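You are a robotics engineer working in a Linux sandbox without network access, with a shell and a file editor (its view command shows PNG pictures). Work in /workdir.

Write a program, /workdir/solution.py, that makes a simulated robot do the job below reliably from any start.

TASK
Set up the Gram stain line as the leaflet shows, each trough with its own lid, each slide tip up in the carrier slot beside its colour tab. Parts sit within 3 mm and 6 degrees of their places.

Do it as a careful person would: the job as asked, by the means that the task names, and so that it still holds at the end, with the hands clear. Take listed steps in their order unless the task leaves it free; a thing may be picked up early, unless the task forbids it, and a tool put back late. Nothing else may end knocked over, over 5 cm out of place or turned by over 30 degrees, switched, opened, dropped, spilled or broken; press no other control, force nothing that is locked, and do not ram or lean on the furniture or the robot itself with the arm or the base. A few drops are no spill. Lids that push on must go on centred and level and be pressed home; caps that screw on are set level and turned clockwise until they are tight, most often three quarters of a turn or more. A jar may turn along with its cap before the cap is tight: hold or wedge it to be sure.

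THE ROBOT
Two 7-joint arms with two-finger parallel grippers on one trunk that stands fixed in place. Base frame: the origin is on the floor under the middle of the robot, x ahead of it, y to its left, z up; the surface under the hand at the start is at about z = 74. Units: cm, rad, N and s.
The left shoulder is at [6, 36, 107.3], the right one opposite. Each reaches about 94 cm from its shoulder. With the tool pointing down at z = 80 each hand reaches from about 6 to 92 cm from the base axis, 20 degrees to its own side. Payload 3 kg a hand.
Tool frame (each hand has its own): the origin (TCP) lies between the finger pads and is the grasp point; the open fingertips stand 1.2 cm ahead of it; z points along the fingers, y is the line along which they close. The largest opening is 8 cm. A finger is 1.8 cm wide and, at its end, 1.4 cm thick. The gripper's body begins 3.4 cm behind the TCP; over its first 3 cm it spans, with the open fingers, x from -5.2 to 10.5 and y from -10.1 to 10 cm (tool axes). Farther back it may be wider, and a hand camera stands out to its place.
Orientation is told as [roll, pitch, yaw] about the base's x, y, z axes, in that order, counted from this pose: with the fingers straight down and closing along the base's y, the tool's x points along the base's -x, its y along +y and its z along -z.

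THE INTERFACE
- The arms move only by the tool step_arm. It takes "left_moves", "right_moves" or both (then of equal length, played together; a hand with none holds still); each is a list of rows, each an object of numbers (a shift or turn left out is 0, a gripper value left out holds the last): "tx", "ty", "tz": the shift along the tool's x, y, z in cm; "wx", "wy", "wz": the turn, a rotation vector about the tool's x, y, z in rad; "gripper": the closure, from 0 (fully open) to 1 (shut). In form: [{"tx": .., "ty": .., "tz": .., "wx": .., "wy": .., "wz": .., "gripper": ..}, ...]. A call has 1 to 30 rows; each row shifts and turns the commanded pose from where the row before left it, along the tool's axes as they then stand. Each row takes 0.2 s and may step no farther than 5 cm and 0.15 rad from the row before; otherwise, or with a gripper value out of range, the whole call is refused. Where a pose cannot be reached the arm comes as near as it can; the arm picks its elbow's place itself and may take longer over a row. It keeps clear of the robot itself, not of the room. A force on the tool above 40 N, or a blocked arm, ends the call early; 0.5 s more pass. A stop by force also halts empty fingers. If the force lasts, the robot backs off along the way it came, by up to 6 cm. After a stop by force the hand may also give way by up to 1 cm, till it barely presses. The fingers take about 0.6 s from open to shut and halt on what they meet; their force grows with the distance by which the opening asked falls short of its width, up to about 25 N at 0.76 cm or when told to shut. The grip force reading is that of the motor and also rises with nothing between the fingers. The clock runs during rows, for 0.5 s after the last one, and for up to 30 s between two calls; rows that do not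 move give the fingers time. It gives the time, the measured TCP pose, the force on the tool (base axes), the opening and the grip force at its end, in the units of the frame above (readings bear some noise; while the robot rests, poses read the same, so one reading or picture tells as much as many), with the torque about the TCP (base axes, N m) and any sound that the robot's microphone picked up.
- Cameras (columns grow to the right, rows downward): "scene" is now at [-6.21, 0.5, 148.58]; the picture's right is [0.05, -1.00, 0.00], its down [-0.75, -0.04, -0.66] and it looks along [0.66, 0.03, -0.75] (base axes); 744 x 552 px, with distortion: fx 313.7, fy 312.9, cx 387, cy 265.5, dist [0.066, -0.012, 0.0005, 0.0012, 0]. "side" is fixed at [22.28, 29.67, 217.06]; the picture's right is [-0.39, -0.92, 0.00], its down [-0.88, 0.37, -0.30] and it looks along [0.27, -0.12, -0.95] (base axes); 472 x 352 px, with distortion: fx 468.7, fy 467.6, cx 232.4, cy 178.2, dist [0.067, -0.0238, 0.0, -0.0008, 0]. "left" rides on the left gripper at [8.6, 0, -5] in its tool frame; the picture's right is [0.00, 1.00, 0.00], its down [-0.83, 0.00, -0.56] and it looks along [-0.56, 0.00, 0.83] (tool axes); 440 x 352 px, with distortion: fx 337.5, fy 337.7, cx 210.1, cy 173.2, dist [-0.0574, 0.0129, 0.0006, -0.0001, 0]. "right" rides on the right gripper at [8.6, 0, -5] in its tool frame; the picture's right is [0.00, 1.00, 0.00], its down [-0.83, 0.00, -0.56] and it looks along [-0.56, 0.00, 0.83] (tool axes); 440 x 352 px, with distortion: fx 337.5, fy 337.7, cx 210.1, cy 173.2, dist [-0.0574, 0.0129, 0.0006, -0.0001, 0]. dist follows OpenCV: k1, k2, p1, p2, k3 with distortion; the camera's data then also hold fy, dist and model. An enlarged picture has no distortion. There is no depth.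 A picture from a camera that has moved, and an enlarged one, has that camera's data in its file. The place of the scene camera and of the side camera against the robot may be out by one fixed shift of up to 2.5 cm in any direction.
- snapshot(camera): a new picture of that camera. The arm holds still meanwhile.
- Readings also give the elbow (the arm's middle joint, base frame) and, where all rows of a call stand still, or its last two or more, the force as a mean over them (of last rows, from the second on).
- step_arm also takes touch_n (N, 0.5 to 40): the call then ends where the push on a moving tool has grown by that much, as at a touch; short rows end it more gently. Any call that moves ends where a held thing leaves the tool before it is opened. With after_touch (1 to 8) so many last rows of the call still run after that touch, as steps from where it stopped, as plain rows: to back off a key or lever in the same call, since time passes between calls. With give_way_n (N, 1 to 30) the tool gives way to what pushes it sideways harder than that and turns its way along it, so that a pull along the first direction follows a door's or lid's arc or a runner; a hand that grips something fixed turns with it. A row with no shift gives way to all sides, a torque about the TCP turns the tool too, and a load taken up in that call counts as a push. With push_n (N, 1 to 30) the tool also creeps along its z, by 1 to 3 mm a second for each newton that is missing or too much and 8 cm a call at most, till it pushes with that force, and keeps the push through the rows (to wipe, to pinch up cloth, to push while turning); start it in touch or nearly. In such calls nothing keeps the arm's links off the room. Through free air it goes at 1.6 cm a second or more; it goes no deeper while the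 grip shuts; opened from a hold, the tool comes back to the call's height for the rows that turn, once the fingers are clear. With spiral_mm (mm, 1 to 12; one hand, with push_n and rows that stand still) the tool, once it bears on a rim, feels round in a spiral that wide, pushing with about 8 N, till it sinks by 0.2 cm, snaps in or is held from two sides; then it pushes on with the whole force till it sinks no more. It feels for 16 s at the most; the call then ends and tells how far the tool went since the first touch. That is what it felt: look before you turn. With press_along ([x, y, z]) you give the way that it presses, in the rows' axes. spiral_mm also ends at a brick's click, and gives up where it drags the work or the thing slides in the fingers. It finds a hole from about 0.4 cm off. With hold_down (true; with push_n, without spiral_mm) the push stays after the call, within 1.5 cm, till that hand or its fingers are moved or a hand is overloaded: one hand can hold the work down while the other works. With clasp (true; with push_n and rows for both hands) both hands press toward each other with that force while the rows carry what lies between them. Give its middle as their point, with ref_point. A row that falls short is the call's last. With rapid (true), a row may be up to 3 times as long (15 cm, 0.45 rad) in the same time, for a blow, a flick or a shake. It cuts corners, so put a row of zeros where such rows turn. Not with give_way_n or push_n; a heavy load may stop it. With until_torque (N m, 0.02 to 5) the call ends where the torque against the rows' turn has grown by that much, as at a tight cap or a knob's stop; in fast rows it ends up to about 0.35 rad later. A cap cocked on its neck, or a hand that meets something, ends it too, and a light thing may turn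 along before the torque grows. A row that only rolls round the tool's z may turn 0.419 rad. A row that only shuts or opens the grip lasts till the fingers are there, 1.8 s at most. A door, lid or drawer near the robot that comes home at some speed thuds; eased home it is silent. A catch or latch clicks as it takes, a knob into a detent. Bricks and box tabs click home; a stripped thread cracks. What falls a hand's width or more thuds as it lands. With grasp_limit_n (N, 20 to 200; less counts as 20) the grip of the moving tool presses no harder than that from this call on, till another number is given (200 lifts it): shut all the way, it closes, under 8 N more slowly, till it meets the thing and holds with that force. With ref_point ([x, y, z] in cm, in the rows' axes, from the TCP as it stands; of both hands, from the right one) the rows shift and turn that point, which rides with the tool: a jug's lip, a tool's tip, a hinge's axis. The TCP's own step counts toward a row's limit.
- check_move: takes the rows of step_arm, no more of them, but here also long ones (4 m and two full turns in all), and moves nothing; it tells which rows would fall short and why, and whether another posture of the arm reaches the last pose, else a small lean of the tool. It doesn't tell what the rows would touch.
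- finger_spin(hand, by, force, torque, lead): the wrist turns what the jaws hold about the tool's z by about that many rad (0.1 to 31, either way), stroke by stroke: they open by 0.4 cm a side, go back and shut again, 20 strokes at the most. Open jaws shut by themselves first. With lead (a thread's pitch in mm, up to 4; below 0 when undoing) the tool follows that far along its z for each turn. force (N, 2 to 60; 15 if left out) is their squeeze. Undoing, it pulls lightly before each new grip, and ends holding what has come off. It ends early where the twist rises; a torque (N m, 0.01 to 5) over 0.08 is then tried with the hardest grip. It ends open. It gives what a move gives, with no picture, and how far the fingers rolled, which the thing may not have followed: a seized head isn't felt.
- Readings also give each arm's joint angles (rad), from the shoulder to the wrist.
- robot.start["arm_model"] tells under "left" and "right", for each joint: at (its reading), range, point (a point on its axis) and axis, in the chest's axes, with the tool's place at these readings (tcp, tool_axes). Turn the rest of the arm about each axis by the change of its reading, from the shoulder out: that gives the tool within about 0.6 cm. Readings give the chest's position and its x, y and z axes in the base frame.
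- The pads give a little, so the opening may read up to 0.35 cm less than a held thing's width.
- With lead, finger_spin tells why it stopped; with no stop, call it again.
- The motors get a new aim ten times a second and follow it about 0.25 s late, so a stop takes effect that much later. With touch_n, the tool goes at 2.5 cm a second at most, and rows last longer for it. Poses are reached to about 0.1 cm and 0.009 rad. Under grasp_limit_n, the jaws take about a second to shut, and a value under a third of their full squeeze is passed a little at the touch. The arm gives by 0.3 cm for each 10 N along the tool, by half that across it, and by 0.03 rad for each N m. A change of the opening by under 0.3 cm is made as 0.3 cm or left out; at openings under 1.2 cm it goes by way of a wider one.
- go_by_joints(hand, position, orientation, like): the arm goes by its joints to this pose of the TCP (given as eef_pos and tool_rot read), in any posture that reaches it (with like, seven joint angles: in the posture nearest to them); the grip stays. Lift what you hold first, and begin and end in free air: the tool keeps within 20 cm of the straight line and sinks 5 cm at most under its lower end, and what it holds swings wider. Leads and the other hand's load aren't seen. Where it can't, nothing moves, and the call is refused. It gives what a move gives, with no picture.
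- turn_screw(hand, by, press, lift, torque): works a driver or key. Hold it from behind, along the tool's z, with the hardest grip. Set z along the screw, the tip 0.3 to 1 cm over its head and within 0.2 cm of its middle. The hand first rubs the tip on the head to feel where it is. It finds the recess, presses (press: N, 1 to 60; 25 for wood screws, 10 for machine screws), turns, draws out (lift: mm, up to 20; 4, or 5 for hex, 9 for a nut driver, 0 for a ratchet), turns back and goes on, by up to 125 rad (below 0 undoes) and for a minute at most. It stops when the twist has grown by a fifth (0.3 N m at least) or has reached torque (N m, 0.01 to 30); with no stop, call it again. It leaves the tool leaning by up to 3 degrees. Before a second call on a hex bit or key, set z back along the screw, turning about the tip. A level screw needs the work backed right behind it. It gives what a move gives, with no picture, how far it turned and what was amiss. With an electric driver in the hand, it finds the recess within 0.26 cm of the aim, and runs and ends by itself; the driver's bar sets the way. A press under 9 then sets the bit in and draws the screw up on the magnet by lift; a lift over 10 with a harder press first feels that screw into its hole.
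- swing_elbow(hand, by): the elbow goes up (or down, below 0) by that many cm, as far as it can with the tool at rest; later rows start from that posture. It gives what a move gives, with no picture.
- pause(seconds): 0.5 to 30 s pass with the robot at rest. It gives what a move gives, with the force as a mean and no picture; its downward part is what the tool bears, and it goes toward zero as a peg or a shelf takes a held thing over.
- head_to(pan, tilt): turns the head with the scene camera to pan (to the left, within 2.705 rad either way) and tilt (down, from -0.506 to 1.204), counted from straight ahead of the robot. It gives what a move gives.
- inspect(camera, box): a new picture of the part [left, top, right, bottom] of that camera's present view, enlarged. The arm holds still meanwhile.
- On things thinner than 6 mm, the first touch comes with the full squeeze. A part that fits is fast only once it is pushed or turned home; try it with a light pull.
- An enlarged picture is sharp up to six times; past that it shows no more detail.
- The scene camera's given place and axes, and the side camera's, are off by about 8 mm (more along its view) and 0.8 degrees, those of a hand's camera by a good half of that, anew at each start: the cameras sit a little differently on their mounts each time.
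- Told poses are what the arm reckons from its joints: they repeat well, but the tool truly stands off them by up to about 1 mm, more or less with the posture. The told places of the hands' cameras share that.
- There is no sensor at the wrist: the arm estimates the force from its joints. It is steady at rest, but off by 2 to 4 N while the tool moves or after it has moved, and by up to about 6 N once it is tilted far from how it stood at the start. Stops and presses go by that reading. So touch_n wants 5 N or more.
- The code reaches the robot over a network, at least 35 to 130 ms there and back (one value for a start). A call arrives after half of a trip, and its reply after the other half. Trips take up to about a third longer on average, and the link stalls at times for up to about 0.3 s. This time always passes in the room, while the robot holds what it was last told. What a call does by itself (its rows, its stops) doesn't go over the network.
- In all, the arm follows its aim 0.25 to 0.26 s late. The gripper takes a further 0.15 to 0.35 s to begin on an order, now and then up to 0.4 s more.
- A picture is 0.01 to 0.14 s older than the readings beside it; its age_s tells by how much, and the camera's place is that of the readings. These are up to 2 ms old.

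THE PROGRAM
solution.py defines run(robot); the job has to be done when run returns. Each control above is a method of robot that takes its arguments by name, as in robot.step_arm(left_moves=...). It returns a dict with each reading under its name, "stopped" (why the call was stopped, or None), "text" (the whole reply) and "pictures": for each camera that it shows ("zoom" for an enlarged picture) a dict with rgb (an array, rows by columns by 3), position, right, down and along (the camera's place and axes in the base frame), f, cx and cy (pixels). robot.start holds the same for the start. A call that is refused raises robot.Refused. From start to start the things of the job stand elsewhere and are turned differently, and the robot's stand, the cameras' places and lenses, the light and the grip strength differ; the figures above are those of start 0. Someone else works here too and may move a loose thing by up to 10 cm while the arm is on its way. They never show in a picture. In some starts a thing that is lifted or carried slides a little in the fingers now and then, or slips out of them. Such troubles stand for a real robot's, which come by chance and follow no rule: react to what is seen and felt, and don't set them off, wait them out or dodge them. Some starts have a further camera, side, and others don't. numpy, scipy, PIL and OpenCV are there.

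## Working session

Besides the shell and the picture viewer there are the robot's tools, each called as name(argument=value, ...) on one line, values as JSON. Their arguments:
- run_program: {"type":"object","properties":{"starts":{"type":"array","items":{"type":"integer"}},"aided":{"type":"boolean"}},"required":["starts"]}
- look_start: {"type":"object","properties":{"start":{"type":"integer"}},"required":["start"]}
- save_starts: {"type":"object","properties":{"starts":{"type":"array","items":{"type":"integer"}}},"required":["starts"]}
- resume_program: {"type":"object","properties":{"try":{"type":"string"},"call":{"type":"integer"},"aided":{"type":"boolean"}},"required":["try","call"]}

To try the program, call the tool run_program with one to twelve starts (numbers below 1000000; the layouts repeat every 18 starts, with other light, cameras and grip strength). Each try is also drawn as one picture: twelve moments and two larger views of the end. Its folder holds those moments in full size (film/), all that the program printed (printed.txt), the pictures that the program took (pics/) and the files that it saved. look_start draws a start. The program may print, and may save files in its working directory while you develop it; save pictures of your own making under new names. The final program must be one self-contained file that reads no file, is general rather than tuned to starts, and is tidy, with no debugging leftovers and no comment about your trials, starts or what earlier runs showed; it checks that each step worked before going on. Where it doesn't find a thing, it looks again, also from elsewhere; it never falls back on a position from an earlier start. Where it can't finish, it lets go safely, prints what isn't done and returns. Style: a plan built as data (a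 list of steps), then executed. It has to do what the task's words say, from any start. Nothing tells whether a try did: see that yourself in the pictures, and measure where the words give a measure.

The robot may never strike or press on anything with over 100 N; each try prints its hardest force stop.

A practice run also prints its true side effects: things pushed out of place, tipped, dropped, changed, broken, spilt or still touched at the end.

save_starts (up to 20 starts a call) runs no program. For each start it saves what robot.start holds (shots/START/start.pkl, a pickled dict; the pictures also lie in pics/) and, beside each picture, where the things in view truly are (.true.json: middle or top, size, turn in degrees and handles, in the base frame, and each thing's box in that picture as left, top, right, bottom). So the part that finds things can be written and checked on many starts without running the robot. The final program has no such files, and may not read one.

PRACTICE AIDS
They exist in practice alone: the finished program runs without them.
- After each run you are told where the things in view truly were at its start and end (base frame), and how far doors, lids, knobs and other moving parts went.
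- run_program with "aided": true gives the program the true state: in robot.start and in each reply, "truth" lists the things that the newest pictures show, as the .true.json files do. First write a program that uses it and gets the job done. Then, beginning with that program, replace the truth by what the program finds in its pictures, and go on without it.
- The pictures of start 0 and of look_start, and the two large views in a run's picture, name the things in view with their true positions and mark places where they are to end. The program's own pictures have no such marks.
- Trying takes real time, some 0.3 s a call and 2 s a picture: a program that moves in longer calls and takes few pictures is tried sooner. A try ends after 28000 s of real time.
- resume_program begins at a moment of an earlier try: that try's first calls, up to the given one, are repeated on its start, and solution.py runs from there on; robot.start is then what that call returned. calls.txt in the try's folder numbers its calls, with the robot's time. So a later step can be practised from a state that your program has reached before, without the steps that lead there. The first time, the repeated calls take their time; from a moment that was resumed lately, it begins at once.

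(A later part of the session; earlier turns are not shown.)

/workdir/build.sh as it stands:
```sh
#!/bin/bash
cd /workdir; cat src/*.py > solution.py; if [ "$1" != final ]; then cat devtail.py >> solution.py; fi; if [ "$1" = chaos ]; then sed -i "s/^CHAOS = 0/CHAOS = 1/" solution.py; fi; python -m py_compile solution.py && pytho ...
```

```bash
cd /workdir; ./build.sh final; grep -v "fit \[\|track\|settle" runs/041_start112/log.txt | grep -v "^ *[0-9.]*   #[0-9]* r [0-9]*  \[" | cut -c1-200
```

```text
  0.0 choose white slide ('right', 2.6, '[63.95 -20.12 82.36|0.000 -0.000 0.002]', '[72.42 -14.42 81.96|0.000 0.000 0.002]') (0.2s)
392.6   #6 r 17 {'touch_n': 7.0} [72.03, -14.43, 81.91] [-0.002, -0.033, 0.003] F [-1.7, 0.2, 1.4] o 3.74   
394.2   #7 r 1 {'grasp_limit_n': 20} [72.02, -14.41, 81.93] [-0.002, -0.033, 0.003] F [-1.8, 0.1, 1.5] o 2.55   
394.2 pick white slide (True, '[72.48 -14.36 74.69|-0.002 -0.067 0.003]', 'TRUE [72.3, -14.3, 78.6] yaw -90.0 tilt 3 z [74.8, 82.4]') (0.7s)
397.5 check_hold right ('[63.78 -20.13 80.01|-0.001 0.019 0.003]', 'TRUE [63.9, -20.1, 83.9] yaw -90.0 tilt 2 z [80.1, 87.7]') (0.1s)
399.1   #11 r 4 {'touch_n': 7.0} [63.96, -20.13, 86.23] [0.0, 0.016, -0.004] F [-0.8, -0.2, 1.7] o 2.55   
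399.1 check_hold right ('[63.95 -20.12 78.92|-0.003 0.005 -0.005]', 'TRUE [64.0, -20.1, 82.8] yaw -90.0 tilt 1 z [79.0, 86.7]') (0.1s)
405.2   #13 r 20 {'touch_n': 7.0} [63.85, -20.13, 82.49] [0.007, 0.007, 0.006] F [-1.7, 0.4, 2.7] o 2.55 the force on the tool changed by  
408.1 release right white slide ('[63.86 -20.09 75.22|0.006 -0.003 0.005]', 'TRUE [64.0, -20.1, 79.1] yaw -90.0 tilt 0 z [75.3, 82.9]') (0.0s)
408.1 inspect_seat white slide (True, '[63.95 -20.16 75.21|0.000 0.000 0.002]') (0.9s)
408.1 choose orange slide ('right', 2.6, '[62.45 -20.16 82.44|0.000 -0.100 0.002]', '[72.38 2.38 82.04|0.000 -0.100 0.002]') (0.4s)
417.0   #21 r 17 {'touch_n': 7.0} [72.49, 2.34, 82.0] [0.0, -0.082, 0.005] F [-1.8, -0.1, 0.4] o 3.74   
418.4   #22 r 1 {'grasp_limit_n': 20} [72.48, 2.34, 82.01] [0.0, -0.082, 0.005] F [-1.1, 0.0, 0.8] o 2.55   
418.4 pick orange slide (True, '[72.51 2.40 74.68|-0.000 -0.003 0.002]', 'TRUE [72.5, 2.5, 78.6] yaw -90.0 tilt 2 z [74.8, 82.4]') (0.9s)
422.8 check_hold right ('[62.47 -20.12 83.92|0.000 0.010 0.003]', 'TRUE [62.6, -20.1, 87.8] yaw -90.0 tilt 2 z [84.0, 91.6]') (0.1s)
425.9   #26 r 12 {'touch_n': 7.0} [62.41, -20.23, 86.25] [0.0, -0.091, 0.005] F [-1.3, 0.4, 2.1] o 2.55   
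425.9 check_hold right ('[62.35 -20.21 78.90|0.000 0.018 0.002]', 'TRUE [62.5, -20.2, 82.8] yaw -90.0 tilt 2 z [79.0, 86.6]') (0.1s)
431.8   #28 r 20 {'touch_n': 7.0} [62.34, -20.11, 82.54] [-0.002, -0.108, 0.005] F [-0.4, 0.2, 2.4] o 2.55 the force on the tool changed by  
434.9 release right orange slide ('[62.34 -20.12 75.21|-0.000 0.002 0.002]', 'TRUE [62.5, -20.1, 79.1] yaw -90.0 tilt 1 z [75.3, 82.9]') (0.0s)
434.9 inspect_seat orange slide (True, '[62.45 -20.12 75.21|0.000 0.000 0.002]') (0.8s)
434.9 choose yellow slide ('right', 2.6, '[60.95 -20.12 82.36|0.000 -0.000 0.002]', '[72.39 -3.22 81.96|0.000 0.000 0.002]') (0.4s)
443.3   #36 r 18 {'touch_n': 7.0} [72.01, -3.28, 81.96] [-0.003, -0.036, 0.003] F [-0.5, 0.3, 1.0] o 3.74   
444.9   #37 r 1 {'grasp_limit_n': 20} [72.01, -3.28, 81.97] [-0.003, -0.036, 0.003] F [-0.6, 0.3, 1.0] o 2.55   
444.9 pick yellow slide (True, '[72.47 -3.21 74.70|0.000 -0.070 -0.003]', 'TRUE [72.3, -3.2, 78.6] yaw -90.0 tilt 2 z [74.8, 82.4]') (0.5s)
448.7 check_hold right ('[60.76 -20.18 84.07|-0.005 0.018 0.005]', 'TRUE [60.9, -20.2, 87.9] yaw -90.0 tilt 2 z [84.1, 91.7]') (0.2s)
451.7 check_hold right ('[72.61 -3.23 82.08|0.001 -0.075 -0.004]', 'TRUE [72.4, -3.2, 86.0] yaw -90.0 tilt 4 z [82.2, 89.8]') (0.1s)
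455.3   #43 r 14 {'touch_n': 7.0} [71.9, -3.29, 82.78] [-0.005, -0.051, 0.0] F [-0.5, 0.6, 0.5] o 2.55   
457.0   #44 r 5 {'touch_n': 7.0} [71.93, -3.26, 81.96] [-0.005, -0.051, 0.0] F [-1.5, -0.3, 3.2] o 2.55 the force on the tool changed by  
460.0 release right yellow slide ('[72.38 -3.23 74.69|0.003 -0.066 -0.005]', 'TRUE [72.2, -3.2, 78.6] yaw -90.0 tilt 4 z [74.8, 82.4]') (0.0s)
460.0 recover right yellow slide  (0.3s)
473.8 IDENT yellow slide 4 target [72.13 -3.24 78.48] (array([72.2 , -3.17, 78.34]), 'tilt 3') TRUE [72.2, -3.2, 78.6] yaw -90.0 tilt 4 z [74.8, 82.4] (4s)
473.8 find_again yellow slide [72.43 -3.15 74.54|0.006 -0.059 0.003] (4.4s)
473.8 choose yellow slide ('right', 2.6, '[60.95 -20.12 82.44|0.000 0.100 0.002]', '[72.00 -3.19 81.77|0.006 0.041 0.003]') (0.3s)
489.6   #63 r 16 {'touch_n': 7.0} [71.95, -3.28, 81.81] [0.002, 0.039, -0.003] F [0.1, 1.2, 0.6] o 3.96   
491.0   #64 r 1 {'grasp_limit_n': 20} [71.96, -3.28, 81.8] [0.002, 0.039, -0.003] F [0.2, 1.2, 0.5] o 2.55   
491.0 pick yellow slide (True, '[72.49 -3.22 74.53|0.005 -0.059 -0.005]', 'TRUE [72.2, -3.2, 78.6] yaw -90.0 tilt 4 z [74.8, 82.4]') (0.5s)
494.7 check_hold right ('[60.92 -20.15 83.93|0.001 0.002 0.001]', 'TRUE [60.9, -20.1, 87.9] yaw -90.0 tilt 0 z [84.1, 91.7]') (0.2s)
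498.0   #68 r 12 {'touch_n': 7.0} [60.8, -20.12, 86.26] [0.0, 0.096, 0.002] F [-1.0, 0.4, 1.3] o 2.55   
498.0 check_hold right ('[60.88 -20.08 78.97|0.002 0.003 0.001]', 'TRUE [60.8, -20.1, 83.0] yaw -90.0 tilt 0 z [79.2, 86.8]') (0.1s)
504.1   #70 r 20 {'touch_n': 7.0} [60.84, -20.13, 82.37] [-0.005, 0.094, -0.007] F [-1.3, -0.7, 2.2] o 2.55 the force on the tool changed by  
507.0 release right yellow slide ('[60.88 -20.16 75.10|-0.002 0.001 -0.007]', 'TRUE [60.9, -20.1, 79.1] yaw -90.0 tilt 0 z [75.3, 82.9]') (0.0s)
507.0 inspect_seat yellow slide (True, '[60.95 -20.18 75.21|0.000 0.000 0.002]') (1.0s)
507.0 choose blue slide ('right', 2.6, '[59.45 -20.19 82.36|0.000 -0.000 0.002]', '[72.43 -20.02 81.96|0.000 0.000 0.002]') (0.3s)
515.0   #78 r 18 {'touch_n': 7.0} [72.49, -20.07, 82.01] [0.0, 0.028, 0.0] F [-1.6, 0.7, 3.1] o 3.74   
516.4   #79 r 1 {'grasp_limit_n': 20} [72.49, -20.08, 82.03] [0.0, 0.026, 0.0] F [-1.6, 0.6, 3.0] o 2.55   
516.4 pick blue slide (True, '[72.45 -20.01 74.71|0.003 0.008 -0.002]', 'TRUE [72.5, -20.0, 78.6] yaw -90.0 tilt 2 z [74.8, 82.4]') (0.3s)
519.7 check_hold right ('[59.32 -20.15 83.97|0.001 0.021 -0.001]', 'TRUE [59.5, -20.2, 87.8] yaw -90.0 tilt 2 z [84.0, 91.6]') (0.1s)
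522.9   #83 r 12 {'touch_n': 7.0} [59.46, -20.28, 86.28] [-0.004, 0.0, 0.009] F [-1.0, 0.3, 1.7] o 2.55   
522.9 check_hold right ('[59.44 -20.24 78.95|0.000 0.008 0.008]', 'TRUE [59.6, -20.2, 82.8] yaw -89.0 tilt 1 z [79.0, 86.6]') (0.1s)
525.2 check_hold right ('[59.77 -20.13 78.86|-0.001 0.003 -0.010]', 'TRUE [59.9, -20.1, 82.8] yaw -90.0 tilt 0 z [79.0, 86.6]') (0.1s)
528.4   #87 r 20 {'touch_n': 7.0} [59.72, -20.13, 85.56] [-0.005, -0.009, 0.007] F [-0.9, -0.3, 1.9] o 2.55 the force on the tool changed by  
529.8 check_hold right ('[59.78 -20.13 78.82|-0.001 0.007 0.006]', 'TRUE [59.9, -20.1, 82.8] yaw -90.0 tilt 1 z [79.0, 86.6]') (0.1s)
532.6   #90 r 20 {'touch_n': 7.0} [59.83, -20.17, 85.56] [-0.005, -0.017, -0.002] F [-1.6, 0.6, 1.0] o 2.55 the force on the tool changed by  
534.0 check_hold right ('[59.94 -20.13 78.77|-0.002 0.000 -0.003]', 'TRUE [60.0, -20.1, 82.7] yaw -90.0 tilt 0 z [78.9, 86.5]') (0.1s)
536.7 check_hold right ('[59.63 -20.14 78.89|0.007 0.001 -0.003]', 'TRUE [59.7, -20.2, 82.8] yaw -90.0 tilt 1 z [79.0, 86.6]') (0.1s)
539.9   #95 r 20 {'touch_n': 7.0} [59.51, -20.16, 85.56] [-0.005, -0.016, -0.001] F [-0.8, 0.7, 0.5] o 2.55 the force on the tool changed by  
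541.3 check_hold right ('[59.57 -20.13 78.84|-0.001 0.004 -0.003]', 'TRUE [59.6, -20.1, 82.8] yaw -90.0 tilt 0 z [79.0, 86.6]') (0.1s)
544.3   #98 r 21 {'touch_n': 7.0} [59.95, -20.15, 85.54] [-0.007, -0.024, -0.002] F [-0.9, 1.4, 3.0] o 2.55 the force on the tool changed by  
545.7 check_hold right ('[60.17 -20.11 78.79|-0.002 -0.004 -0.002]', 'TRUE [60.2, -20.1, 82.8] yaw -90.0 tilt 0 z [78.9, 86.6]') (0.1s)
548.1 check_hold right ('[59.43 -20.15 78.87|-0.002 0.006 0.006]', 'TRUE [59.5, -20.1, 82.8] yaw -90.0 tilt 0 z [79.0, 86.6]') (0.1s)
554.0   #103 r 20 {'touch_n': 7.0} [59.19, -20.11, 82.57] [0.002, -0.026, 0.007] F [-0.9, 0.0, 1.6] o 2.55 the force on the tool changed by  
557.2 release right blue slide ('[59.36 -20.05 75.17|0.008 -0.003 0.007]', 'TRUE [59.4, -20.0, 79.1] yaw -90.0 tilt 0 z [75.3, 82.9]') (0.0s)
557.2 inspect_seat blue slide (True, '[59.45 -20.13 75.21|0.000 0.000 0.002]') (1.3s)
563.0   #108 swing [-11.78, -33.11, 134.5] [-0.265, -0.833, -0.229, 2.857, -0.185, 1.112, -0.335]
563.0 choose pink slide ('left', 2.6, '[57.95 -20.13 82.44|0.000 -0.100 0.002]', '[72.36 7.98 82.04|0.000 -0.100 0.002]') (0.7s)
567.7   #110 l 17  [71.54, 7.93, 89.98] [0.0, -0.099, 0.005] F [0.3, 1.4, 1.9] o 3.81   
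572.3   #113 l 17 {'touch_n': 7.0} [72.61, 8.02, 81.98] [-0.003, -0.072, -0.002] F [-1.0, 1.6, 1.5] o 3.81   
573.9   #114 l 1 {'grasp_limit_n': 20} [72.61, 8.02, 81.97] [-0.003, -0.072, -0.002] F [-1.1, 1.8, 1.3] o 2.55   
573.9 pick pink slide (True, '[72.42 7.95 74.80|-0.001 0.032 0.004]', 'TRUE [72.5, 8.0, 78.6] yaw -90.0 tilt 2 z [74.8, 82.4]') (1.1s)
579.3   #116 l 18  [58.01, -20.09, 91.19] [-0.005, -0.101, -0.004] F [-0.1, 2.8, 1.5] o 2.55   
579.3 check_hold left ('[57.95 -20.16 84.00|-0.003 0.016 0.003]', 'TRUE [58.0, -20.1, 87.8] yaw -90.0 tilt 1 z [84.0, 91.6]') (0.1s)
582.4   #118 l 12 {'touch_n': 7.0} [58.25, -20.03, 86.14] [-0.002, -0.07, -0.003] F [-1.0, 0.6, 2.9] o 2.55   
582.4 check_hold left ('[57.86 -20.11 79.07|-0.000 0.019 0.003]', 'TRUE [58.2, -20.1, 82.7] yaw -90.0 tilt 3 z [78.9, 86.5]') (0.7s)
589.1   #120 l 20 {'touch_n': 7.0} [58.13, -20.21, 82.47] [-0.002, -0.077, -0.012] F [-2.0, 0.7, 2.1] o 2.55 the force on the tool changed by  
590.1   #121 l 1  [58.16, -20.1, 82.37] [-0.002, -0.072, -0.012] F [-1.4, 1.0, 1.2] o 3.74   
592.1   #122 l 7  [57.52, -20.09, 90.37] [0.0, -0.072, -0.012] F [-1.2, 2.3, 1.0] o 3.74   
592.1 release left pink slide ('[57.94 -20.22 75.25|0.001 -0.005 -0.005]', 'TRUE [57.9, -20.2, 79.1] yaw -91.0 tilt 2 z [75.3, 82.9]') (0.0s)
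592.1 inspect_seat pink slide (True, '[57.95 -20.15 75.21|0.000 0.000 0.002]') (1.3s)
598.2   #124 l 20  [32.01, 49.95, 104.31] [0.003, 0.0, -0.002] F [-0.5, 1.6, 0.4] o 8.01   
599.5   #125 swing [-10.0, 29.4, 135.0] [-0.421, -0.813, -0.068, 2.852, -0.059, 1.101, -0.442]
599.5 choose green slide ('right', 2.6, '[56.45 -20.15 82.36|0.000 -0.000 0.002]', '[72.40 -8.82 81.96|0.000 0.000 0.002]') (0.5s)
608.8   #130 r 18 {'touch_n': 7.0} [72.57, -8.82, 82.04] [0.002, 0.023, 0.005] F [-1.3, 0.1, 2.0] o 3.96   
610.3   #131 r 1 {'grasp_limit_n': 20} [72.48, -8.83, 82.03] [0.002, 0.023, 0.005] F [-0.8, -0.3, 1.9] o 2.55   
610.3 pick green slide (True, '[72.42 -8.79 74.72|-0.001 0.012 0.006]', 'TRUE [72.5, -8.8, 78.6] yaw -90.0 tilt 3 z [74.8, 82.4]') (0.5s)
614.2 check_hold right ('[56.40 -20.31 83.98|0.000 0.024 0.007]', 'TRUE [56.6, -20.3, 87.8] yaw -90.0 tilt 2 z [84.0, 91.6]') (0.1s)
617.4   #135 r 12 {'touch_n': 7.0} [56.48, -20.13, 86.33] [0.002, -0.009, -0.004] F [-1.6, 0.8, 1.2] o 2.55   
617.4 check_hold right ('[56.52 -20.11 78.95|-0.002 0.002 -0.002]', 'TRUE [56.6, -20.1, 82.8] yaw -91.0 tilt 1 z [79.0, 86.6]') (0.1s)
619.6 check_hold right ('[56.07 -20.04 78.81|0.007 0.006 0.014]', 'TRUE [56.2, -20.1, 82.7] yaw -90.0 tilt 1 z [78.9, 86.5]') (0.1s)
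622.5   #139 r 20 {'touch_n': 7.0} [55.98, -20.04, 85.58] [0.002, -0.019, 0.005] F [-1.3, 0.6, 2.0] o 2.55 the force on the tool changed by  
623.9 check_hold right ('[56.08 -20.01 78.80|-0.003 -0.001 0.005]', 'TRUE [56.1, -20.0, 82.7] yaw -90.0 tilt 0 z [78.9, 86.5]') (0.1s)
629.1   #142 r 20 {'touch_n': 7.0} [56.2, -20.08, 82.58] [0.0, -0.017, -0.011] F [-1.5, 0.1, 1.8] o 2.55 the force on the tool changed by  
632.3 release right green slide ('[56.26 -20.12 75.21|-0.003 0.001 -0.011]', 'TRUE [56.3, -20.1, 79.1] yaw -91.0 tilt 1 z [75.3, 82.9]') (0.0s)
632.3 inspect_seat green slide (True, '[56.45 -20.13 75.21|0.000 0.000 0.002]') (0.5s)
636.2 review [] (1.5s)
```

```bash
cd /workdir; ./build.sh final; awk 'length>120' solution.py; md5sum solution.py; grep -c "_log\|pickle" solution.py; rm -rf tmp/src_v8; cp -r src tmp/src_v8; cp solution.py tmp/solution_v8_final.py
```

```text
6f6676d2a1606e0acbeba54588a9602c  solution.py
0
```

run_program(starts=[116,117,118,119,120,121,122,123,124,125,126,127], aided=false)

```text
start 116: the program ran to its end; ended at 848 s after 445 calls; force stops 0; side effects: none; picture: runs/042_start116/film.png
truly, at the start (base frame, cm): purple stain trough middle [50.4, -41.2, 77.0], turned -45.0 degrees; purple trough lid middle [58.2, 39.2, 75.3], turned 50.0 degrees; brown stain trough middle [28.6, 28.8, 77.0], turned 32.0 degrees; brown trough lid middle [37.1, -41.1, 75.3], turned -5.0 degrees; white stain trough middle [47.4, -28.8, 77.0], turned -98.0 degrees; white trough lid middle [48.8, 27.9, 75.3], turned -105.0 degrees; red stain trough middle [30.6, 39.7, 77.0], turned -80.0 degrees; red trough lid middle [27.8, -28.9, 75.3], turned 124.0 degrees; drip pan middle [25.7, -1.2, 75.1], turned -51.0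 degrees; slide carrier middle [27.1, -13.8, 75.7], turned 10.0 degrees; green-tipped slide middle [52.5, -3.8, 78.6], turned -90.0 degrees; pink-tipped slide middle [52.5, 13.0, 78.6], turned -90.0 degrees; blue-tipped slide middle [52.5, -15.0, 78.6], turned -90.0 degrees; yellow-tipped slide middle [52.3, 1.8, 78.6], turned -90.0 degrees; orange-tipped slide middle [52.5, 7.4, 78.6], turned -90.0 degrees; white-tipped slide middle [52.3, -9.4, 78.6], turned -90.0 degrees
truly, at the end (base frame, cm): purple stain trough middle [40.2, 15.3, 77.5], turned -90.0 degrees; purple trough lid middle [40.2, 15.3, 81.1], turned 90.0 degrees; brown stain trough middle [40.2, 7.8, 77.5], turned 90.0 degrees; brown trough lid middle [40.2, 7.8, 81.1], turned -90.0 degrees; white stain trough middle [40.2, 0.1, 77.5], turned -90.0 degrees; white trough lid middle [40.2, 0.1, 81.1], turned -90.0 degrees; red stain trough middle [40.2, -7.5, 77.5], turned -90.0 degrees; red trough lid middle [40.2, -7.4, 81.1], turned 90.0 degrees; drip pan middle [40.3, -15.0, 75.6], turned -90.0 degrees; slide carrier middle [40.3, -15.1, 76.6], turned 89.0 degrees; green-tipped slide middle [36.5, -15.1, 79.1], turned -90.0 degrees; pink-tipped slide middle [38.0, -15.1, 79.1], turned -92.0 degrees; blue-tipped slide middle [39.5, -15.2, 79.1], turned -91.0 degrees; yellow-tipped slide middle [45.9, -3.9, 75.3], turned -90.0 degrees; orange-tipped slide middle [42.6, -15.1, 79.1], turned -91.0 degrees; white-tipped slide middle [44.1, -15.2, 79.1], turned -91.0 degrees
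yellow slide: it slipped out of the right hand
yellow slide: it was not found
yellow slide: it was not found
yellow slide: it was not found
Not done: yellow slide

start 117: the program ran to its end; ended at 570 s after 309 calls; force stops 0; side effects: none; picture: runs/042_start117/film.png
truly, at the start (base frame, cm): purple stain trough middle [68.6, -29.0, 77.0], turned -65.0 degrees; purple trough lid middle [60.0, 49.5, 75.3], turned -80.0 degrees; brown stain trough middle [47.6, 34.9, 77.0], turned -91.0 degrees; brown trough lid middle [51.3, -25.6, 75.3], turned 50.0 degrees; white stain trough middle [71.1, -16.3, 77.0], turned -20.0 degrees; white trough lid middle [75.2, 34.6, 75.3], turned -84.0 degrees; red stain trough middle [47.0, 46.1, 77.0], turned -30.0 degrees; red trough lid middle [50.8, -15.9, 75.3], turned 95.0 degrees; drip pan middle [46.0, 22.5, 75.1], turned -121.0 degrees; slide carrier middle [48.2, -0.3, 75.7], turned -17.0 degrees; green-tipped slide middle [72.5, 6.2, 78.6], turned -90.0 degrees; pink-tipped slide middle [72.5, 23.0, 78.6], turned -90.0 degrees; blue-tipped slide middle [72.5, -5.0, 78.6], turned -90.0 degrees; yellow-tipped slide middle [72.2, 11.8, 78.6], turned -90.0 degrees; orange-tipped slide middle [72.5, 17.4, 78.6], turned -90.0 degrees; white-tipped slide middle [72.3, 0.6, 78.6], turned -90.0 degrees
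truly, at the end (base frame, cm): purple stain trough middle [60.1, 25.3, 77.5], turned -90.0 degrees; purple trough lid middle [60.2, 25.3, 81.1], turned -90.0 degrees; brown stain trough middle [60.1, 17.7, 77.5], turned -90.0 degrees; brown trough lid middle [60.1, 17.6, 81.1], turned 90.0 degrees; white stain trough middle [60.3, 10.1, 77.5], turned -90.0 degrees; white trough lid middle [60.2, 10.1, 81.1], turned -90.0 degrees; red stain trough middle [60.2, 2.5, 77.5], turned -90.0 degrees; red trough lid middle [60.2, 2.5, 81.1], turned 90.0 degrees; drip pan middle [60.3, -5.0, 75.6], turned -90.0 degrees; slide carrier middle [60.3, -5.1, 76.6], turned -90.0 degrees; green-tipped slide middle [56.6, -5.1, 79.1], turned -90.0 degrees; pink-tipped slide middle [58.0, -5.0, 79.1], turned -90.0 degrees; blue-tipped slide middle [59.5, -5.1, 79.1], turned -90.0 degrees; yellow-tipped slide middle [61.1, -5.1, 79.1], turned -90.0 degrees; orange-tipped slide middle [62.6, -5.1, 79.1], turned -90.0 degrees; white-tipped slide middle [64.1, -5.1, 79.1], turned -90.0 degrees
The stain line is set up.

start 118: the program ran to its end; ended at 581 s after 314 calls; force stops 0; side effects: none; picture: runs/042_start118/film.png
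truly, at the start (base frame, cm): purple stain trough middle [61.0, -47.0, 77.0], turned -117.0 degrees; purple trough lid middle [67.9, 34.7, 75.3], turned 155.0 degrees; brown stain trough middle [50.5, 22.9, 77.0], turned -89.0 degrees; brown trough lid middle [49.4, -45.1, 75.3], turned 167.0 degrees; white stain trough middle [70.7, -33.3, 77.0], turned 12.0 degrees; white trough lid middle [78.2, 16.6, 75.3], turned -94.0 degrees; red stain trough middle [54.1, 41.2, 77.0], turned -138.0 degrees; red trough lid middle [49.7, -28.8, 75.3], turned 47.0 degrees; drip pan middle [47.5, 4.0, 75.1], turned -18.0 degrees; slide carrier middle [47.7, -15.2, 75.7], turned -177.0 degrees; green-tipped slide middle [72.6, -8.8, 78.6], turned -90.0 degrees; pink-tipped slide middle [72.5, 8.0, 78.6], turned -90.0 degrees; blue-tipped slide middle [72.6, -20.0, 78.6], turned -90.0 degrees; yellow-tipped slide middle [72.3, -3.2, 78.6], turned -90.0 degrees; orange-tipped slide middle [72.5, 2.4, 78.6], turned -90.0 degrees; white-tipped slide middle [72.3, -14.4, 78.6], turned -90.0 degrees
truly, at the end (base frame, cm): purple stain trough middle [60.1, 10.3, 77.5], turned -90.0 degrees; purple trough lid middle [60.2, 10.3, 81.1], turned -90.0 degrees; brown stain trough middle [60.2, 2.7, 77.5], turned -90.0 degrees; brown trough lid middle [60.2, 2.8, 81.1], turned 90.0 degrees; white stain trough middle [60.2, -4.8, 77.5], turned -90.0 degrees; white trough lid middle [60.1, -4.8, 81.1], turned -90.0 degrees; red stain trough middle [60.2, -12.5, 77.5], turned -90.0 degrees; red trough lid middle [60.3, -12.5, 81.1], turned 90.0 degrees; drip pan middle [60.3, -20.0, 75.6], turned -90.0 degrees; slide carrier middle [60.2, -20.1, 76.6], turned 90.0 degrees; green-tipped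 slide middle [56.4, -20.1, 79.1], turned -90.0 degrees; pink-tipped slide middle [57.9, -20.1, 79.1], turned -89.0 degrees; blue-tipped slide middle [59.4, -20.1, 79.1], turned -90.0 degrees; yellow-tipped slide middle [60.9, -20.1, 79.1], turned -90.0 degrees; orange-tipped slide middle [62.4, -20.0, 79.1], turned -90.0 degrees; white-tipped slide middle [63.9, -20.0, 79.1], turned -90.0 degrees
The stain line is set up.

start 119: the program ran to its end; ended at 624 s after 325 calls; force stops 0; side effects: none; picture: runs/042_start119/film.png
truly, at the start (base frame, cm): purple stain trough middle [70.9, -35.1, 77.0], turned 98.0 degrees; purple trough lid middle [79.9, 32.5, 75.3], turned -50.0 degrees; brown stain trough middle [52.0, 26.5, 77.0], turned -89.0 degrees; brown trough lid middle [54.0, -36.2, 75.3], turned -55.0 degrees; white stain trough middle [69.5, -25.5, 77.0], turned 121.0 degrees; white trough lid middle [65.7, 27.3, 75.3], turned -109.0 degrees; red stain trough middle [52.2, 37.2, 77.0], turned 45.0 degrees; red trough lid middle [48.3, -24.0, 75.3], turned -106.0 degrees; drip pan middle [46.0, 15.8, 75.1], turned 163.0 degrees; slide carrier middle [45.9, -4.4, 75.7], turned 163.0 degrees; green-tipped slide middle [72.5, -3.8, 78.6], turned -90.0 degrees; pink-tipped slide middle [72.5, 13.0, 78.6], turned -90.0 degrees; blue-tipped slide middle [72.6, -15.0, 78.6], turned -90.0 degrees; yellow-tipped slide middle [72.3, 1.8, 78.6], turned -90.0 degrees; orange-tipped slide middle [72.5, 7.4, 78.6], turned -90.0 degrees; white-tipped slide middle [72.3, -9.4, 78.6], turned -90.0 degrees
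truly, at the end (base frame, cm): purple stain trough middle [60.2, 15.3, 77.5], turned 90.0 degrees; purple trough lid middle [60.2, 15.3, 81.1], turned -90.0 degrees; brown stain trough middle [60.2, 7.8, 77.5], turned -90.0 degrees; brown trough lid middle [60.2, 7.8, 81.1], turned -90.0 degrees; white stain trough middle [60.3, 0.2, 77.5], turned 90.0 degrees; white trough lid middle [60.3, 0.1, 81.1], turned -90.0 degrees; red stain trough middle [60.2, -7.5, 77.5], turned 90.0 degrees; red trough lid middle [60.2, -7.4, 81.1], turned -90.0 degrees; drip pan middle [60.3, -15.1, 75.6], turned 90.0 degrees; slide carrier middle [60.3, -15.0, 76.6], turned 90.0 degrees; green-tipped slide middle [56.5, -15.0, 79.1], turned -90.0 degrees; pink-tipped slide middle [58.1, -15.1, 79.1], turned -90.0 degrees; blue-tipped slide middle [59.6, -15.0, 79.1], turned -90.0 degrees; yellow-tipped slide middle [61.1, -15.0, 79.1], turned -90.0 degrees; orange-tipped slide middle [62.5, -15.1, 79.1], turned -90.0 degrees; white-tipped slide middle [64.1, -15.0, 79.1], turned -90.0 degrees
The stain line is set up.

start 120: the program ran to its end; ended at 584 s after 312 calls; force stops 0; side effects: none; picture: runs/042_start120/film.png
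truly, at the start (base frame, cm): purple stain trough middle [68.6, -50.7, 77.0], turned 3.0 degrees; purple trough lid middle [78.1, 32.2, 75.3], turned 60.0 degrees; brown stain trough middle [49.7, 19.4, 77.0], turned 98.0 degrees; brown trough lid middle [51.5, -52.2, 75.3], turned -140.0 degrees; white stain trough middle [65.6, -34.7, 77.0], turned 38.0 degrees; white trough lid middle [69.3, 17.9, 75.3], turned 60.0 degrees; red stain trough middle [52.3, 36.6, 77.0], turned 158.0 degrees; red trough lid middle [52.2, -33.1, 75.3], turned 81.0 degrees; drip pan middle [47.8, 1.1, 75.1], turned 165.0 degrees; slide carrier middle [44.2, -13.5, 75.7], turned 0.0 degrees; green-tipped slide middle [72.6, -8.8, 78.6], turned -90.0 degrees; pink-tipped slide middle [72.5, 8.0, 78.6], turned -90.0 degrees; blue-tipped slide middle [72.6, -20.0, 78.6], turned -90.0 degrees; yellow-tipped slide middle [72.3, -3.2, 78.6], turned -90.0 degrees; orange-tipped slide middle [72.5, 2.4, 78.6], turned -90.0 degrees; white-tipped slide middle [72.3, -14.4, 78.6], turned -90.0 degrees
truly, at the end (base frame, cm): purple stain trough middle [60.2, 10.4, 77.5], turned -90.0 degrees; purple trough lid middle [60.2, 10.4, 81.1], turned 90.0 degrees; brown stain trough middle [60.2, 2.7, 77.5], turned 90.0 degrees; brown trough lid middle [60.2, 2.7, 81.1], turned -90.0 degrees; white stain trough middle [60.2, -4.9, 77.5], turned -90.0 degrees; white trough lid middle [60.2, -5.0, 81.1], turned 90.0 degrees; red stain trough middle [60.2, -12.5, 77.5], turned -90.0 degrees; red trough lid middle [60.2, -12.4, 81.1], turned 90.0 degrees; drip pan middle [60.2, -20.0, 75.6], turned 90.0 degrees; slide carrier middle [60.3, -20.0, 76.6], turned -89.0 degrees; green-tipped slide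 middle [56.6, -20.1, 79.1], turned -90.0 degrees; pink-tipped slide middle [58.0, -20.0, 79.1], turned -89.0 degrees; blue-tipped slide middle [59.6, -20.0, 79.1], turned -89.0 degrees; yellow-tipped slide middle [61.1, -20.0, 79.1], turned -89.0 degrees; orange-tipped slide middle [62.5, -20.0, 79.1], turned -89.0 degrees; white-tipped slide middle [64.1, -20.0, 79.1], turned -89.0 degrees
The stain line is set up.

start 121: the program ran to its end; ended at 676 s after 362 calls; force stops 0; side effects: none; picture: runs/042_start121/film.png
truly, at the start (base frame, cm): purple stain trough middle [77.4, -46.1, 77.0], turned 130.0 degrees; purple trough lid middle [77.0, 30.7, 75.3], turned -158.0 degrees; brown stain trough middle [53.2, 23.5, 77.0], turned 114.0 degrees; brown trough lid middle [63.5, -39.0, 75.3], turned -172.0 degrees; white stain trough middle [76.2, -31.6, 77.0], turned -30.0 degrees; white trough lid middle [76.2, 19.1, 75.3], turned 73.0 degrees; red stain trough middle [56.2, 40.1, 77.0], turned -107.0 degrees; red trough lid middle [50.8, -28.5, 75.3], turned -131.0 degrees; drip pan middle [50.6, 10.5, 75.1], turned 82.0 degrees; slide carrier middle [50.9, -5.1, 75.7], turned 159.0 degrees; green-tipped slide middle [77.5, -8.8, 78.6], turned -90.0 degrees; pink-tipped slide middle [77.5, 8.0, 78.6], turned -90.0 degrees; blue-tipped slide middle [77.5, -20.0, 78.6], turned -90.0 degrees; yellow-tipped slide middle [77.3, -3.2, 78.6], turned -90.0 degrees; orange-tipped slide middle [77.5, 2.4, 78.6], turned -90.0 degrees; white-tipped slide middle [77.3, -14.4, 78.6], turned -90.0 degrees
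truly, at the end (base frame, cm): purple stain trough middle [65.2, 10.3, 77.5], turned 90.0 degrees; purple trough lid middle [65.2, 10.3, 81.1], turned -90.0 degrees; brown stain trough middle [65.2, 2.7, 77.5], turned 90.0 degrees; brown trough lid middle [65.2, 2.7, 81.1], turned 90.0 degrees; white stain trough middle [65.3, -4.9, 77.5], turned -90.0 degrees; white trough lid middle [65.3, -4.9, 81.1], turned 91.0 degrees; red stain trough middle [65.2, -12.5, 77.5], turned -90.0 degrees; red trough lid middle [65.2, -12.4, 81.1], turned -90.0 degrees; drip pan middle [65.2, -20.1, 75.6], turned 90.0 degrees; slide carrier middle [65.2, -20.1, 76.6], turned 90.0 degrees; green-tipped slide middle [61.3, -20.2, 79.1], turned -90.0 degrees; pink-tipped slide middle [62.9, -20.2, 79.1], turned -90.0 degrees; blue-tipped slide middle [64.4, -20.1, 79.1], turned -90.0 degrees; yellow-tipped slide middle [65.9, -20.1, 79.1], turned -90.0 degrees; orange-tipped slide middle [67.3, -20.1, 79.1], turned -90.0 degrees; white-tipped slide middle [68.9, -20.0, 79.1], turned -90.0 degrees
white trough: it slipped out of the right hand
purple lid: it slipped out of the left hand
The stain line is set up.

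start 122: the program ran to its end; ended at 619 s after 337 calls; force stops 0; side effects: none; picture: runs/042_start122/film.png
truly, at the start (base frame, cm): purple stain trough middle [67.8, -34.9, 77.0], turned -55.0 degrees; purple trough lid middle [72.6, 51.6, 75.3], turned 76.0 degrees; brown stain trough middle [51.0, 35.3, 77.0], turned -101.0 degrees; brown trough lid middle [52.0, -28.9, 75.3], turned -79.0 degrees; white stain trough middle [66.6, -17.2, 77.0], turned -80.0 degrees; white trough lid middle [66.5, 36.4, 75.3], turned 73.0 degrees; red stain trough middle [53.5, 50.7, 77.0], turned -96.0 degrees; red trough lid middle [45.6, -16.3, 75.3], turned 169.0 degrees; drip pan middle [45.9, 23.1, 75.1], turned -174.0 degrees; slide carrier middle [45.9, 2.5, 75.7], turned -60.0 degrees; green-tipped slide middle [72.5, 6.2, 78.6], turned -90.0 degrees; pink-tipped slide middle [72.5, 23.0, 78.6], turned -90.0 degrees; blue-tipped slide middle [72.5, -5.0, 78.6], turned -90.0 degrees; yellow-tipped slide middle [72.2, 11.8, 78.6], turned -90.0 degrees; orange-tipped slide middle [72.5, 17.4, 78.6], turned -90.0 degrees; white-tipped slide middle [72.3, 0.6, 78.6], turned -90.0 degrees
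truly, at the end (base frame, cm): purple stain trough middle [60.2, 25.3, 77.5], turned -90.0 degrees; purple trough lid middle [60.2, 25.3, 81.1], turned 90.0 degrees; brown stain trough middle [60.1, 17.8, 77.5], turned -90.0 degrees; brown trough lid middle [60.2, 17.7, 81.1], turned -90.0 degrees; white stain trough middle [60.2, 10.1, 77.5], turned -90.0 degrees; white trough lid middle [60.2, 10.1, 81.1], turned 90.0 degrees; red stain trough middle [60.2, 2.5, 77.5], turned -90.0 degrees; red trough lid middle [60.1, 2.5, 81.1], turned 90.0 degrees; drip pan middle [60.2, -5.0, 75.6], turned 90.0 degrees; slide carrier middle [60.2, -5.1, 76.6], turned -90.0 degrees; green-tipped slide middle [56.5, -5.1, 79.1], turned -89.0 degrees; pink-tipped slide middle [58.0, -5.1, 79.1], turned -90.0 degrees; blue-tipped slide middle [59.5, -5.1, 79.1], turned -89.0 degrees; yellow-tipped slide middle [61.0, -5.1, 79.1], turned -89.0 degrees; orange-tipped slide middle [62.4, -5.1, 79.1], turned -90.0 degrees; white-tipped slide middle [64.0, -5.1, 79.1], turned -89.0 degrees
brown lid: it slipped out of the right hand
The stain line is set up.

start 123: the program ran to its end; ended at 621 s after 326 calls; force stops 0; side effects: none; picture: runs/042_start123/film.png
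truly, at the start (base frame, cm): purple stain trough middle [59.4, -36.3, 77.0], turned -103.0 degrees; purple trough lid middle [52.9, 47.0, 75.3], turned -38.0 degrees; brown stain trough middle [42.5, 36.1, 77.0], turned -79.0 degrees; brown trough lid middle [43.9, -42.0, 75.3], turned -122.0 degrees; white stain trough middle [56.7, -26.6, 77.0], turned -67.0 degrees; white trough lid middle [57.6, 34.1, 75.3], turned -117.0 degrees; red stain trough middle [39.8, 48.2, 77.0], turned -32.0 degrees; red trough lid middle [40.0, -24.6, 75.3], turned 18.0 degrees; drip pan middle [36.3, 16.2, 75.1], turned -21.0 degrees; slide carrier middle [38.0, -9.0, 75.7], turned 24.0 degrees; green-tipped slide middle [62.5, 1.2, 78.6], turned -90.0 degrees; pink-tipped slide middle [62.5, 18.0, 78.6], turned -90.0 degrees; blue-tipped slide middle [62.6, -10.0, 78.6], turned -90.0 degrees; yellow-tipped slide middle [62.2, 6.8, 78.6], turned -90.0 degrees; orange-tipped slide middle [62.5, 12.4, 78.6], turned -90.0 degrees; white-tipped slide middle [62.3, -4.4, 78.6], turned -90.0 degrees
truly, at the end (base frame, cm): purple stain trough middle [50.2, 20.3, 77.5], turned -90.0 degrees; purple trough lid middle [50.1, 20.4, 81.1], turned -90.0 degrees; brown stain trough middle [50.1, 12.7, 77.5], turned -90.0 degrees; brown trough lid middle [50.2, 12.8, 81.1], turned -90.0 degrees; white stain trough middle [50.2, 5.2, 77.5], turned -90.0 degrees; white trough lid middle [50.3, 5.2, 81.1], turned -90.0 degrees; red stain trough middle [50.3, -2.5, 77.5], turned -90.0 degrees; red trough lid middle [50.2, -2.5, 81.1], turned -90.0 degrees; drip pan middle [50.2, -10.1, 75.6], turned -90.0 degrees; slide carrier middle [50.3, -10.1, 76.6], turned 90.0 degrees; green-tipped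 slide middle [46.5, -10.2, 79.1], turned -90.0 degrees; pink-tipped slide middle [48.0, -10.2, 79.1], turned -90.0 degrees; blue-tipped slide middle [49.6, -10.1, 79.1], turned -88.0 degrees; yellow-tipped slide middle [51.1, -10.1, 79.1], turned -90.0 degrees; orange-tipped slide middle [52.7, -10.1, 79.1], turned -90.0 degrees; white-tipped slide middle [54.1, -10.1, 79.1], turned -90.0 degrees
The stain line is set up.

start 124: the program ran to its end; ended at 738 s after 385 calls; force stops 0; side effects: none; picture: runs/042_start124/film.png
truly, at the start (base frame, cm): purple stain trough middle [65.3, -50.8, 77.0], turned 109.0 degrees; purple trough lid middle [62.8, 36.1, 75.3], turned -34.0 degrees; brown stain trough middle [42.4, 20.5, 77.0], turned 156.0 degrees; brown trough lid middle [45.0, -51.4, 75.3], turned -67.0 degrees; white stain trough middle [59.0, -37.6, 77.0], turned 166.0 degrees; white trough lid middle [60.4, 21.6, 75.3], turned 90.0 degrees; red stain trough middle [44.6, 36.1, 77.0], turned 67.0 degrees; red trough lid middle [45.1, -33.7, 75.3], turned -96.0 degrees; drip pan middle [40.7, 5.9, 75.1], turned 10.0 degrees; slide carrier middle [42.7, -17.0, 75.7], turned 1.0 degrees; green-tipped slide middle [67.6, -8.8, 78.6], turned -90.0 degrees; pink-tipped slide middle [67.5, 8.0, 78.6], turned -90.0 degrees; blue-tipped slide middle [67.6, -20.0, 78.6], turned -90.0 degrees; yellow-tipped slide middle [67.3, -3.2, 78.6], turned -90.0 degrees; orange-tipped slide middle [67.5, 2.4, 78.6], turned -90.0 degrees; white-tipped slide middle [67.3, -14.4, 78.6], turned -90.0 degrees
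truly, at the end (base frame, cm): purple stain trough middle [55.2, 10.3, 77.5], turned 90.0 degrees; purple trough lid middle [55.2, 10.3, 81.1], turned 90.0 degrees; brown stain trough middle [55.2, 2.7, 77.5], turned 90.0 degrees; brown trough lid middle [55.1, 2.7, 81.1], turned -89.0 degrees; white stain trough middle [55.2, -4.8, 77.5], turned 90.0 degrees; white trough lid middle [55.2, -4.9, 81.1], turned 90.0 degrees; red stain trough middle [55.2, -12.5, 77.5], turned 90.0 degrees; red trough lid middle [55.2, -12.5, 81.1], turned -90.0 degrees; drip pan middle [55.3, -20.0, 75.6], turned 90.0 degrees; slide carrier middle [55.3, -20.1, 76.6], turned -90.0 degrees; green-tipped slide middle [51.6, -20.1, 79.1], turned -91.0 degrees; pink-tipped slide middle [53.0, -20.1, 79.1], turned -89.0 degrees; blue-tipped slide middle [54.5, -20.1, 79.1], turned -90.0 degrees; yellow-tipped slide middle [56.1, -20.0, 79.1], turned -90.0 degrees; orange-tipped slide middle [57.5, -20.0, 79.1], turned -91.0 degrees; white-tipped slide middle [59.0, -20.0, 79.1], turned -90.0 degrees
The stain line is set up.

start 125: the program ran to its end; ended at 577 s after 314 calls; force stops 0; side effects: none; picture: runs/042_start125/film.png
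truly, at the start (base frame, cm): purple stain trough middle [59.6, -43.0, 77.0], turned -170.0 degrees; purple trough lid middle [72.3, 43.6, 75.3], turned 118.0 degrees; brown stain trough middle [49.8, 30.3, 77.0], turned -122.0 degrees; brown trough lid middle [48.4, -34.0, 75.3], turned -107.0 degrees; white stain trough middle [66.2, -25.1, 77.0], turned -120.0 degrees; white trough lid middle [74.8, 31.4, 75.3], turned -94.0 degrees; red stain trough middle [54.1, 45.7, 77.0], turned 144.0 degrees; red trough lid middle [48.8, -21.0, 75.3], turned -76.0 degrees; drip pan middle [45.9, 16.6, 75.1], turned -75.0 degrees; slide carrier middle [45.1, -3.6, 75.7], turned -11.0 degrees; green-tipped slide middle [72.5, 1.2, 78.6], turned -90.0 degrees; pink-tipped slide middle [72.5, 18.0, 78.6], turned -90.0 degrees; blue-tipped slide middle [72.6, -10.0, 78.6], turned -90.0 degrees; yellow-tipped slide middle [72.2, 6.8, 78.6], turned -90.0 degrees; orange-tipped slide middle [72.5, 12.4, 78.6], turned -90.0 degrees; white-tipped slide middle [72.3, -4.4, 78.6], turned -90.0 degrees
truly, at the end (base frame, cm): purple stain trough middle [60.1, 20.3, 77.5], turned 90.0 degrees; purple trough lid middle [60.2, 20.3, 81.1], turned 90.0 degrees; brown stain trough middle [60.3, 12.8, 77.5], turned -90.0 degrees; brown trough lid middle [60.2, 12.8, 81.1], turned -90.0 degrees; white stain trough middle [60.2, 5.1, 77.5], turned -90.0 degrees; white trough lid middle [60.2, 5.1, 81.1], turned -90.0 degrees; red stain trough middle [60.2, -2.5, 77.5], turned 90.0 degrees; red trough lid middle [60.2, -2.5, 81.1], turned -90.0 degrees; drip pan middle [60.3, -10.0, 75.6], turned -90.0 degrees; slide carrier middle [60.2, -10.1, 76.6], turned -90.0 degrees; green-tipped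 slide middle [56.4, -10.1, 79.1], turned -89.0 degrees; pink-tipped slide middle [57.9, -10.1, 79.1], turned -88.0 degrees; blue-tipped slide middle [59.4, -10.0, 79.1], turned -89.0 degrees; yellow-tipped slide middle [60.9, -10.1, 79.1], turned -89.0 degrees; orange-tipped slide middle [62.4, -10.0, 79.1], turned -90.0 degrees; white-tipped slide middle [64.0, -10.0, 79.1], turned -90.0 degrees
The stain line is set up.

start 126: the program ran to its end; ended at 708 s after 354 calls; force stops 0; side effects: none; picture: runs/042_start126/film.png
truly, at the start (base frame, cm): purple stain trough middle [70.2, -30.5, 77.0], turned 160.0 degrees; purple trough lid middle [74.0, 47.6, 75.3], turned -179.0 degrees; brown stain trough middle [47.3, 33.7, 77.0], turned -166.0 degrees; brown trough lid middle [52.3, -38.5, 75.3], turned 76.0 degrees; white stain trough middle [72.2, -17.1, 77.0], turned -51.0 degrees; white trough lid middle [59.9, 39.0, 75.3], turned 178.0 degrees; red stain trough middle [54.3, 52.5, 77.0], turned 35.0 degrees; red trough lid middle [50.9, -17.0, 75.3], turned 80.0 degrees; drip pan middle [45.9, 21.6, 75.1], turned -75.0 degrees; slide carrier middle [45.6, 10.3, 75.7], turned -177.0 degrees; green-tipped slide middle [72.5, 6.2, 78.6], turned -90.0 degrees; pink-tipped slide middle [72.5, 23.0, 78.6], turned -90.0 degrees; blue-tipped slide middle [72.5, -5.0, 78.6], turned -90.0 degrees; yellow-tipped slide middle [72.2, 11.8, 78.6], turned -90.0 degrees; orange-tipped slide middle [72.5, 17.4, 78.6], turned -90.0 degrees; white-tipped slide middle [72.3, 0.6, 78.6], turned -90.0 degrees
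truly, at the end (base frame, cm): purple stain trough middle [60.1, 25.4, 77.5], turned 90.0 degrees; purple trough lid middle [60.2, 25.4, 81.1], turned -90.0 degrees; brown stain trough middle [60.2, 17.7, 77.5], turned -90.0 degrees; brown trough lid middle [60.1, 17.7, 81.1], turned 90.0 degrees; white stain trough middle [60.2, 10.1, 77.5], turned -90.0 degrees; white trough lid middle [60.2, 10.1, 81.1], turned -90.0 degrees; red stain trough middle [60.2, 2.5, 77.5], turned 90.0 degrees; red trough lid middle [60.2, 2.5, 81.1], turned 90.0 degrees; drip pan middle [60.3, -5.0, 75.6], turned -90.0 degrees; slide carrier middle [60.2, -5.1, 76.6], turned 90.0 degrees; green-tipped slide middle [56.5, -5.2, 79.1], turned -90.0 degrees; pink-tipped slide middle [58.0, -5.1, 79.1], turned -89.0 degrees; blue-tipped slide middle [59.5, -5.1, 79.1], turned -91.0 degrees; yellow-tipped slide middle [61.0, -5.2, 79.1], turned -90.0 degrees; orange-tipped slide middle [62.5, -5.2, 79.1], turned -90.0 degrees; white-tipped slide middle [64.0, -5.2, 79.1], turned -90.0 degrees
white lid: the fingers did not close on it
The stain line is set up.

start 127: the program ran to its end; ended at 579 s after 312 calls; force stops 0; side effects: none; picture: runs/042_start127/film.png
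truly, at the start (base frame, cm): purple stain trough middle [61.9, -39.5, 77.0], turned 87.0 degrees; purple trough lid middle [70.8, 36.0, 75.3], turned -86.0 degrees; brown stain trough middle [54.0, 20.4, 77.0], turned -74.0 degrees; brown trough lid middle [58.9, -55.7, 75.3], turned -89.0 degrees; white stain trough middle [76.2, -34.1, 77.0], turned -142.0 degrees; white trough lid middle [76.1, 21.7, 75.3], turned 66.0 degrees; red stain trough middle [52.1, 32.8, 77.0], turned -88.0 degrees; red trough lid middle [52.7, -31.7, 75.3], turned 92.0 degrees; drip pan middle [52.4, 2.0, 75.1], turned 165.0 degrees; slide carrier middle [51.1, -15.9, 75.7], turned 16.0 degrees; green-tipped slide middle [77.6, -8.8, 78.6], turned -90.0 degrees; pink-tipped slide middle [77.5, 8.0, 78.6], turned -90.0 degrees; blue-tipped slide middle [77.6, -20.0, 78.6], turned -90.0 degrees; yellow-tipped slide middle [77.3, -3.2, 78.6], turned -90.0 degrees; orange-tipped slide middle [77.5, 2.4, 78.6], turned -90.0 degrees; white-tipped slide middle [77.3, -14.4, 78.6], turned -90.0 degrees
truly, at the end (base frame, cm): purple stain trough middle [65.1, 10.3, 77.5], turned 90.0 degrees; purple trough lid middle [65.2, 10.3, 81.1], turned -90.0 degrees; brown stain trough middle [65.2, 2.7, 77.5], turned -90.0 degrees; brown trough lid middle [65.2, 2.7, 81.1], turned -90.0 degrees; white stain trough middle [65.2, -4.8, 77.5], turned 90.0 degrees; white trough lid middle [65.2, -4.8, 81.1], turned 90.0 degrees; red stain trough middle [65.2, -12.5, 77.5], turned -90.0 degrees; red trough lid middle [65.2, -12.5, 81.1], turned 90.0 degrees; drip pan middle [65.3, -20.1, 75.6], turned -90.0 degrees; slide carrier middle [65.2, -20.1, 76.6], turned -90.0 degrees; green-tipped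 slide middle [61.4, -20.1, 79.1], turned -91.0 degrees; pink-tipped slide middle [63.0, -20.2, 79.1], turned -90.0 degrees; blue-tipped slide middle [64.4, -20.2, 79.1], turned -91.0 degrees; yellow-tipped slide middle [66.0, -20.2, 79.1], turned -89.0 degrees; orange-tipped slide middle [67.5, -20.2, 79.1], turned -90.0 degrees; white-tipped slide middle [69.0, -20.1, 79.1], turned -90.0 degrees
The stain line is set up.
```

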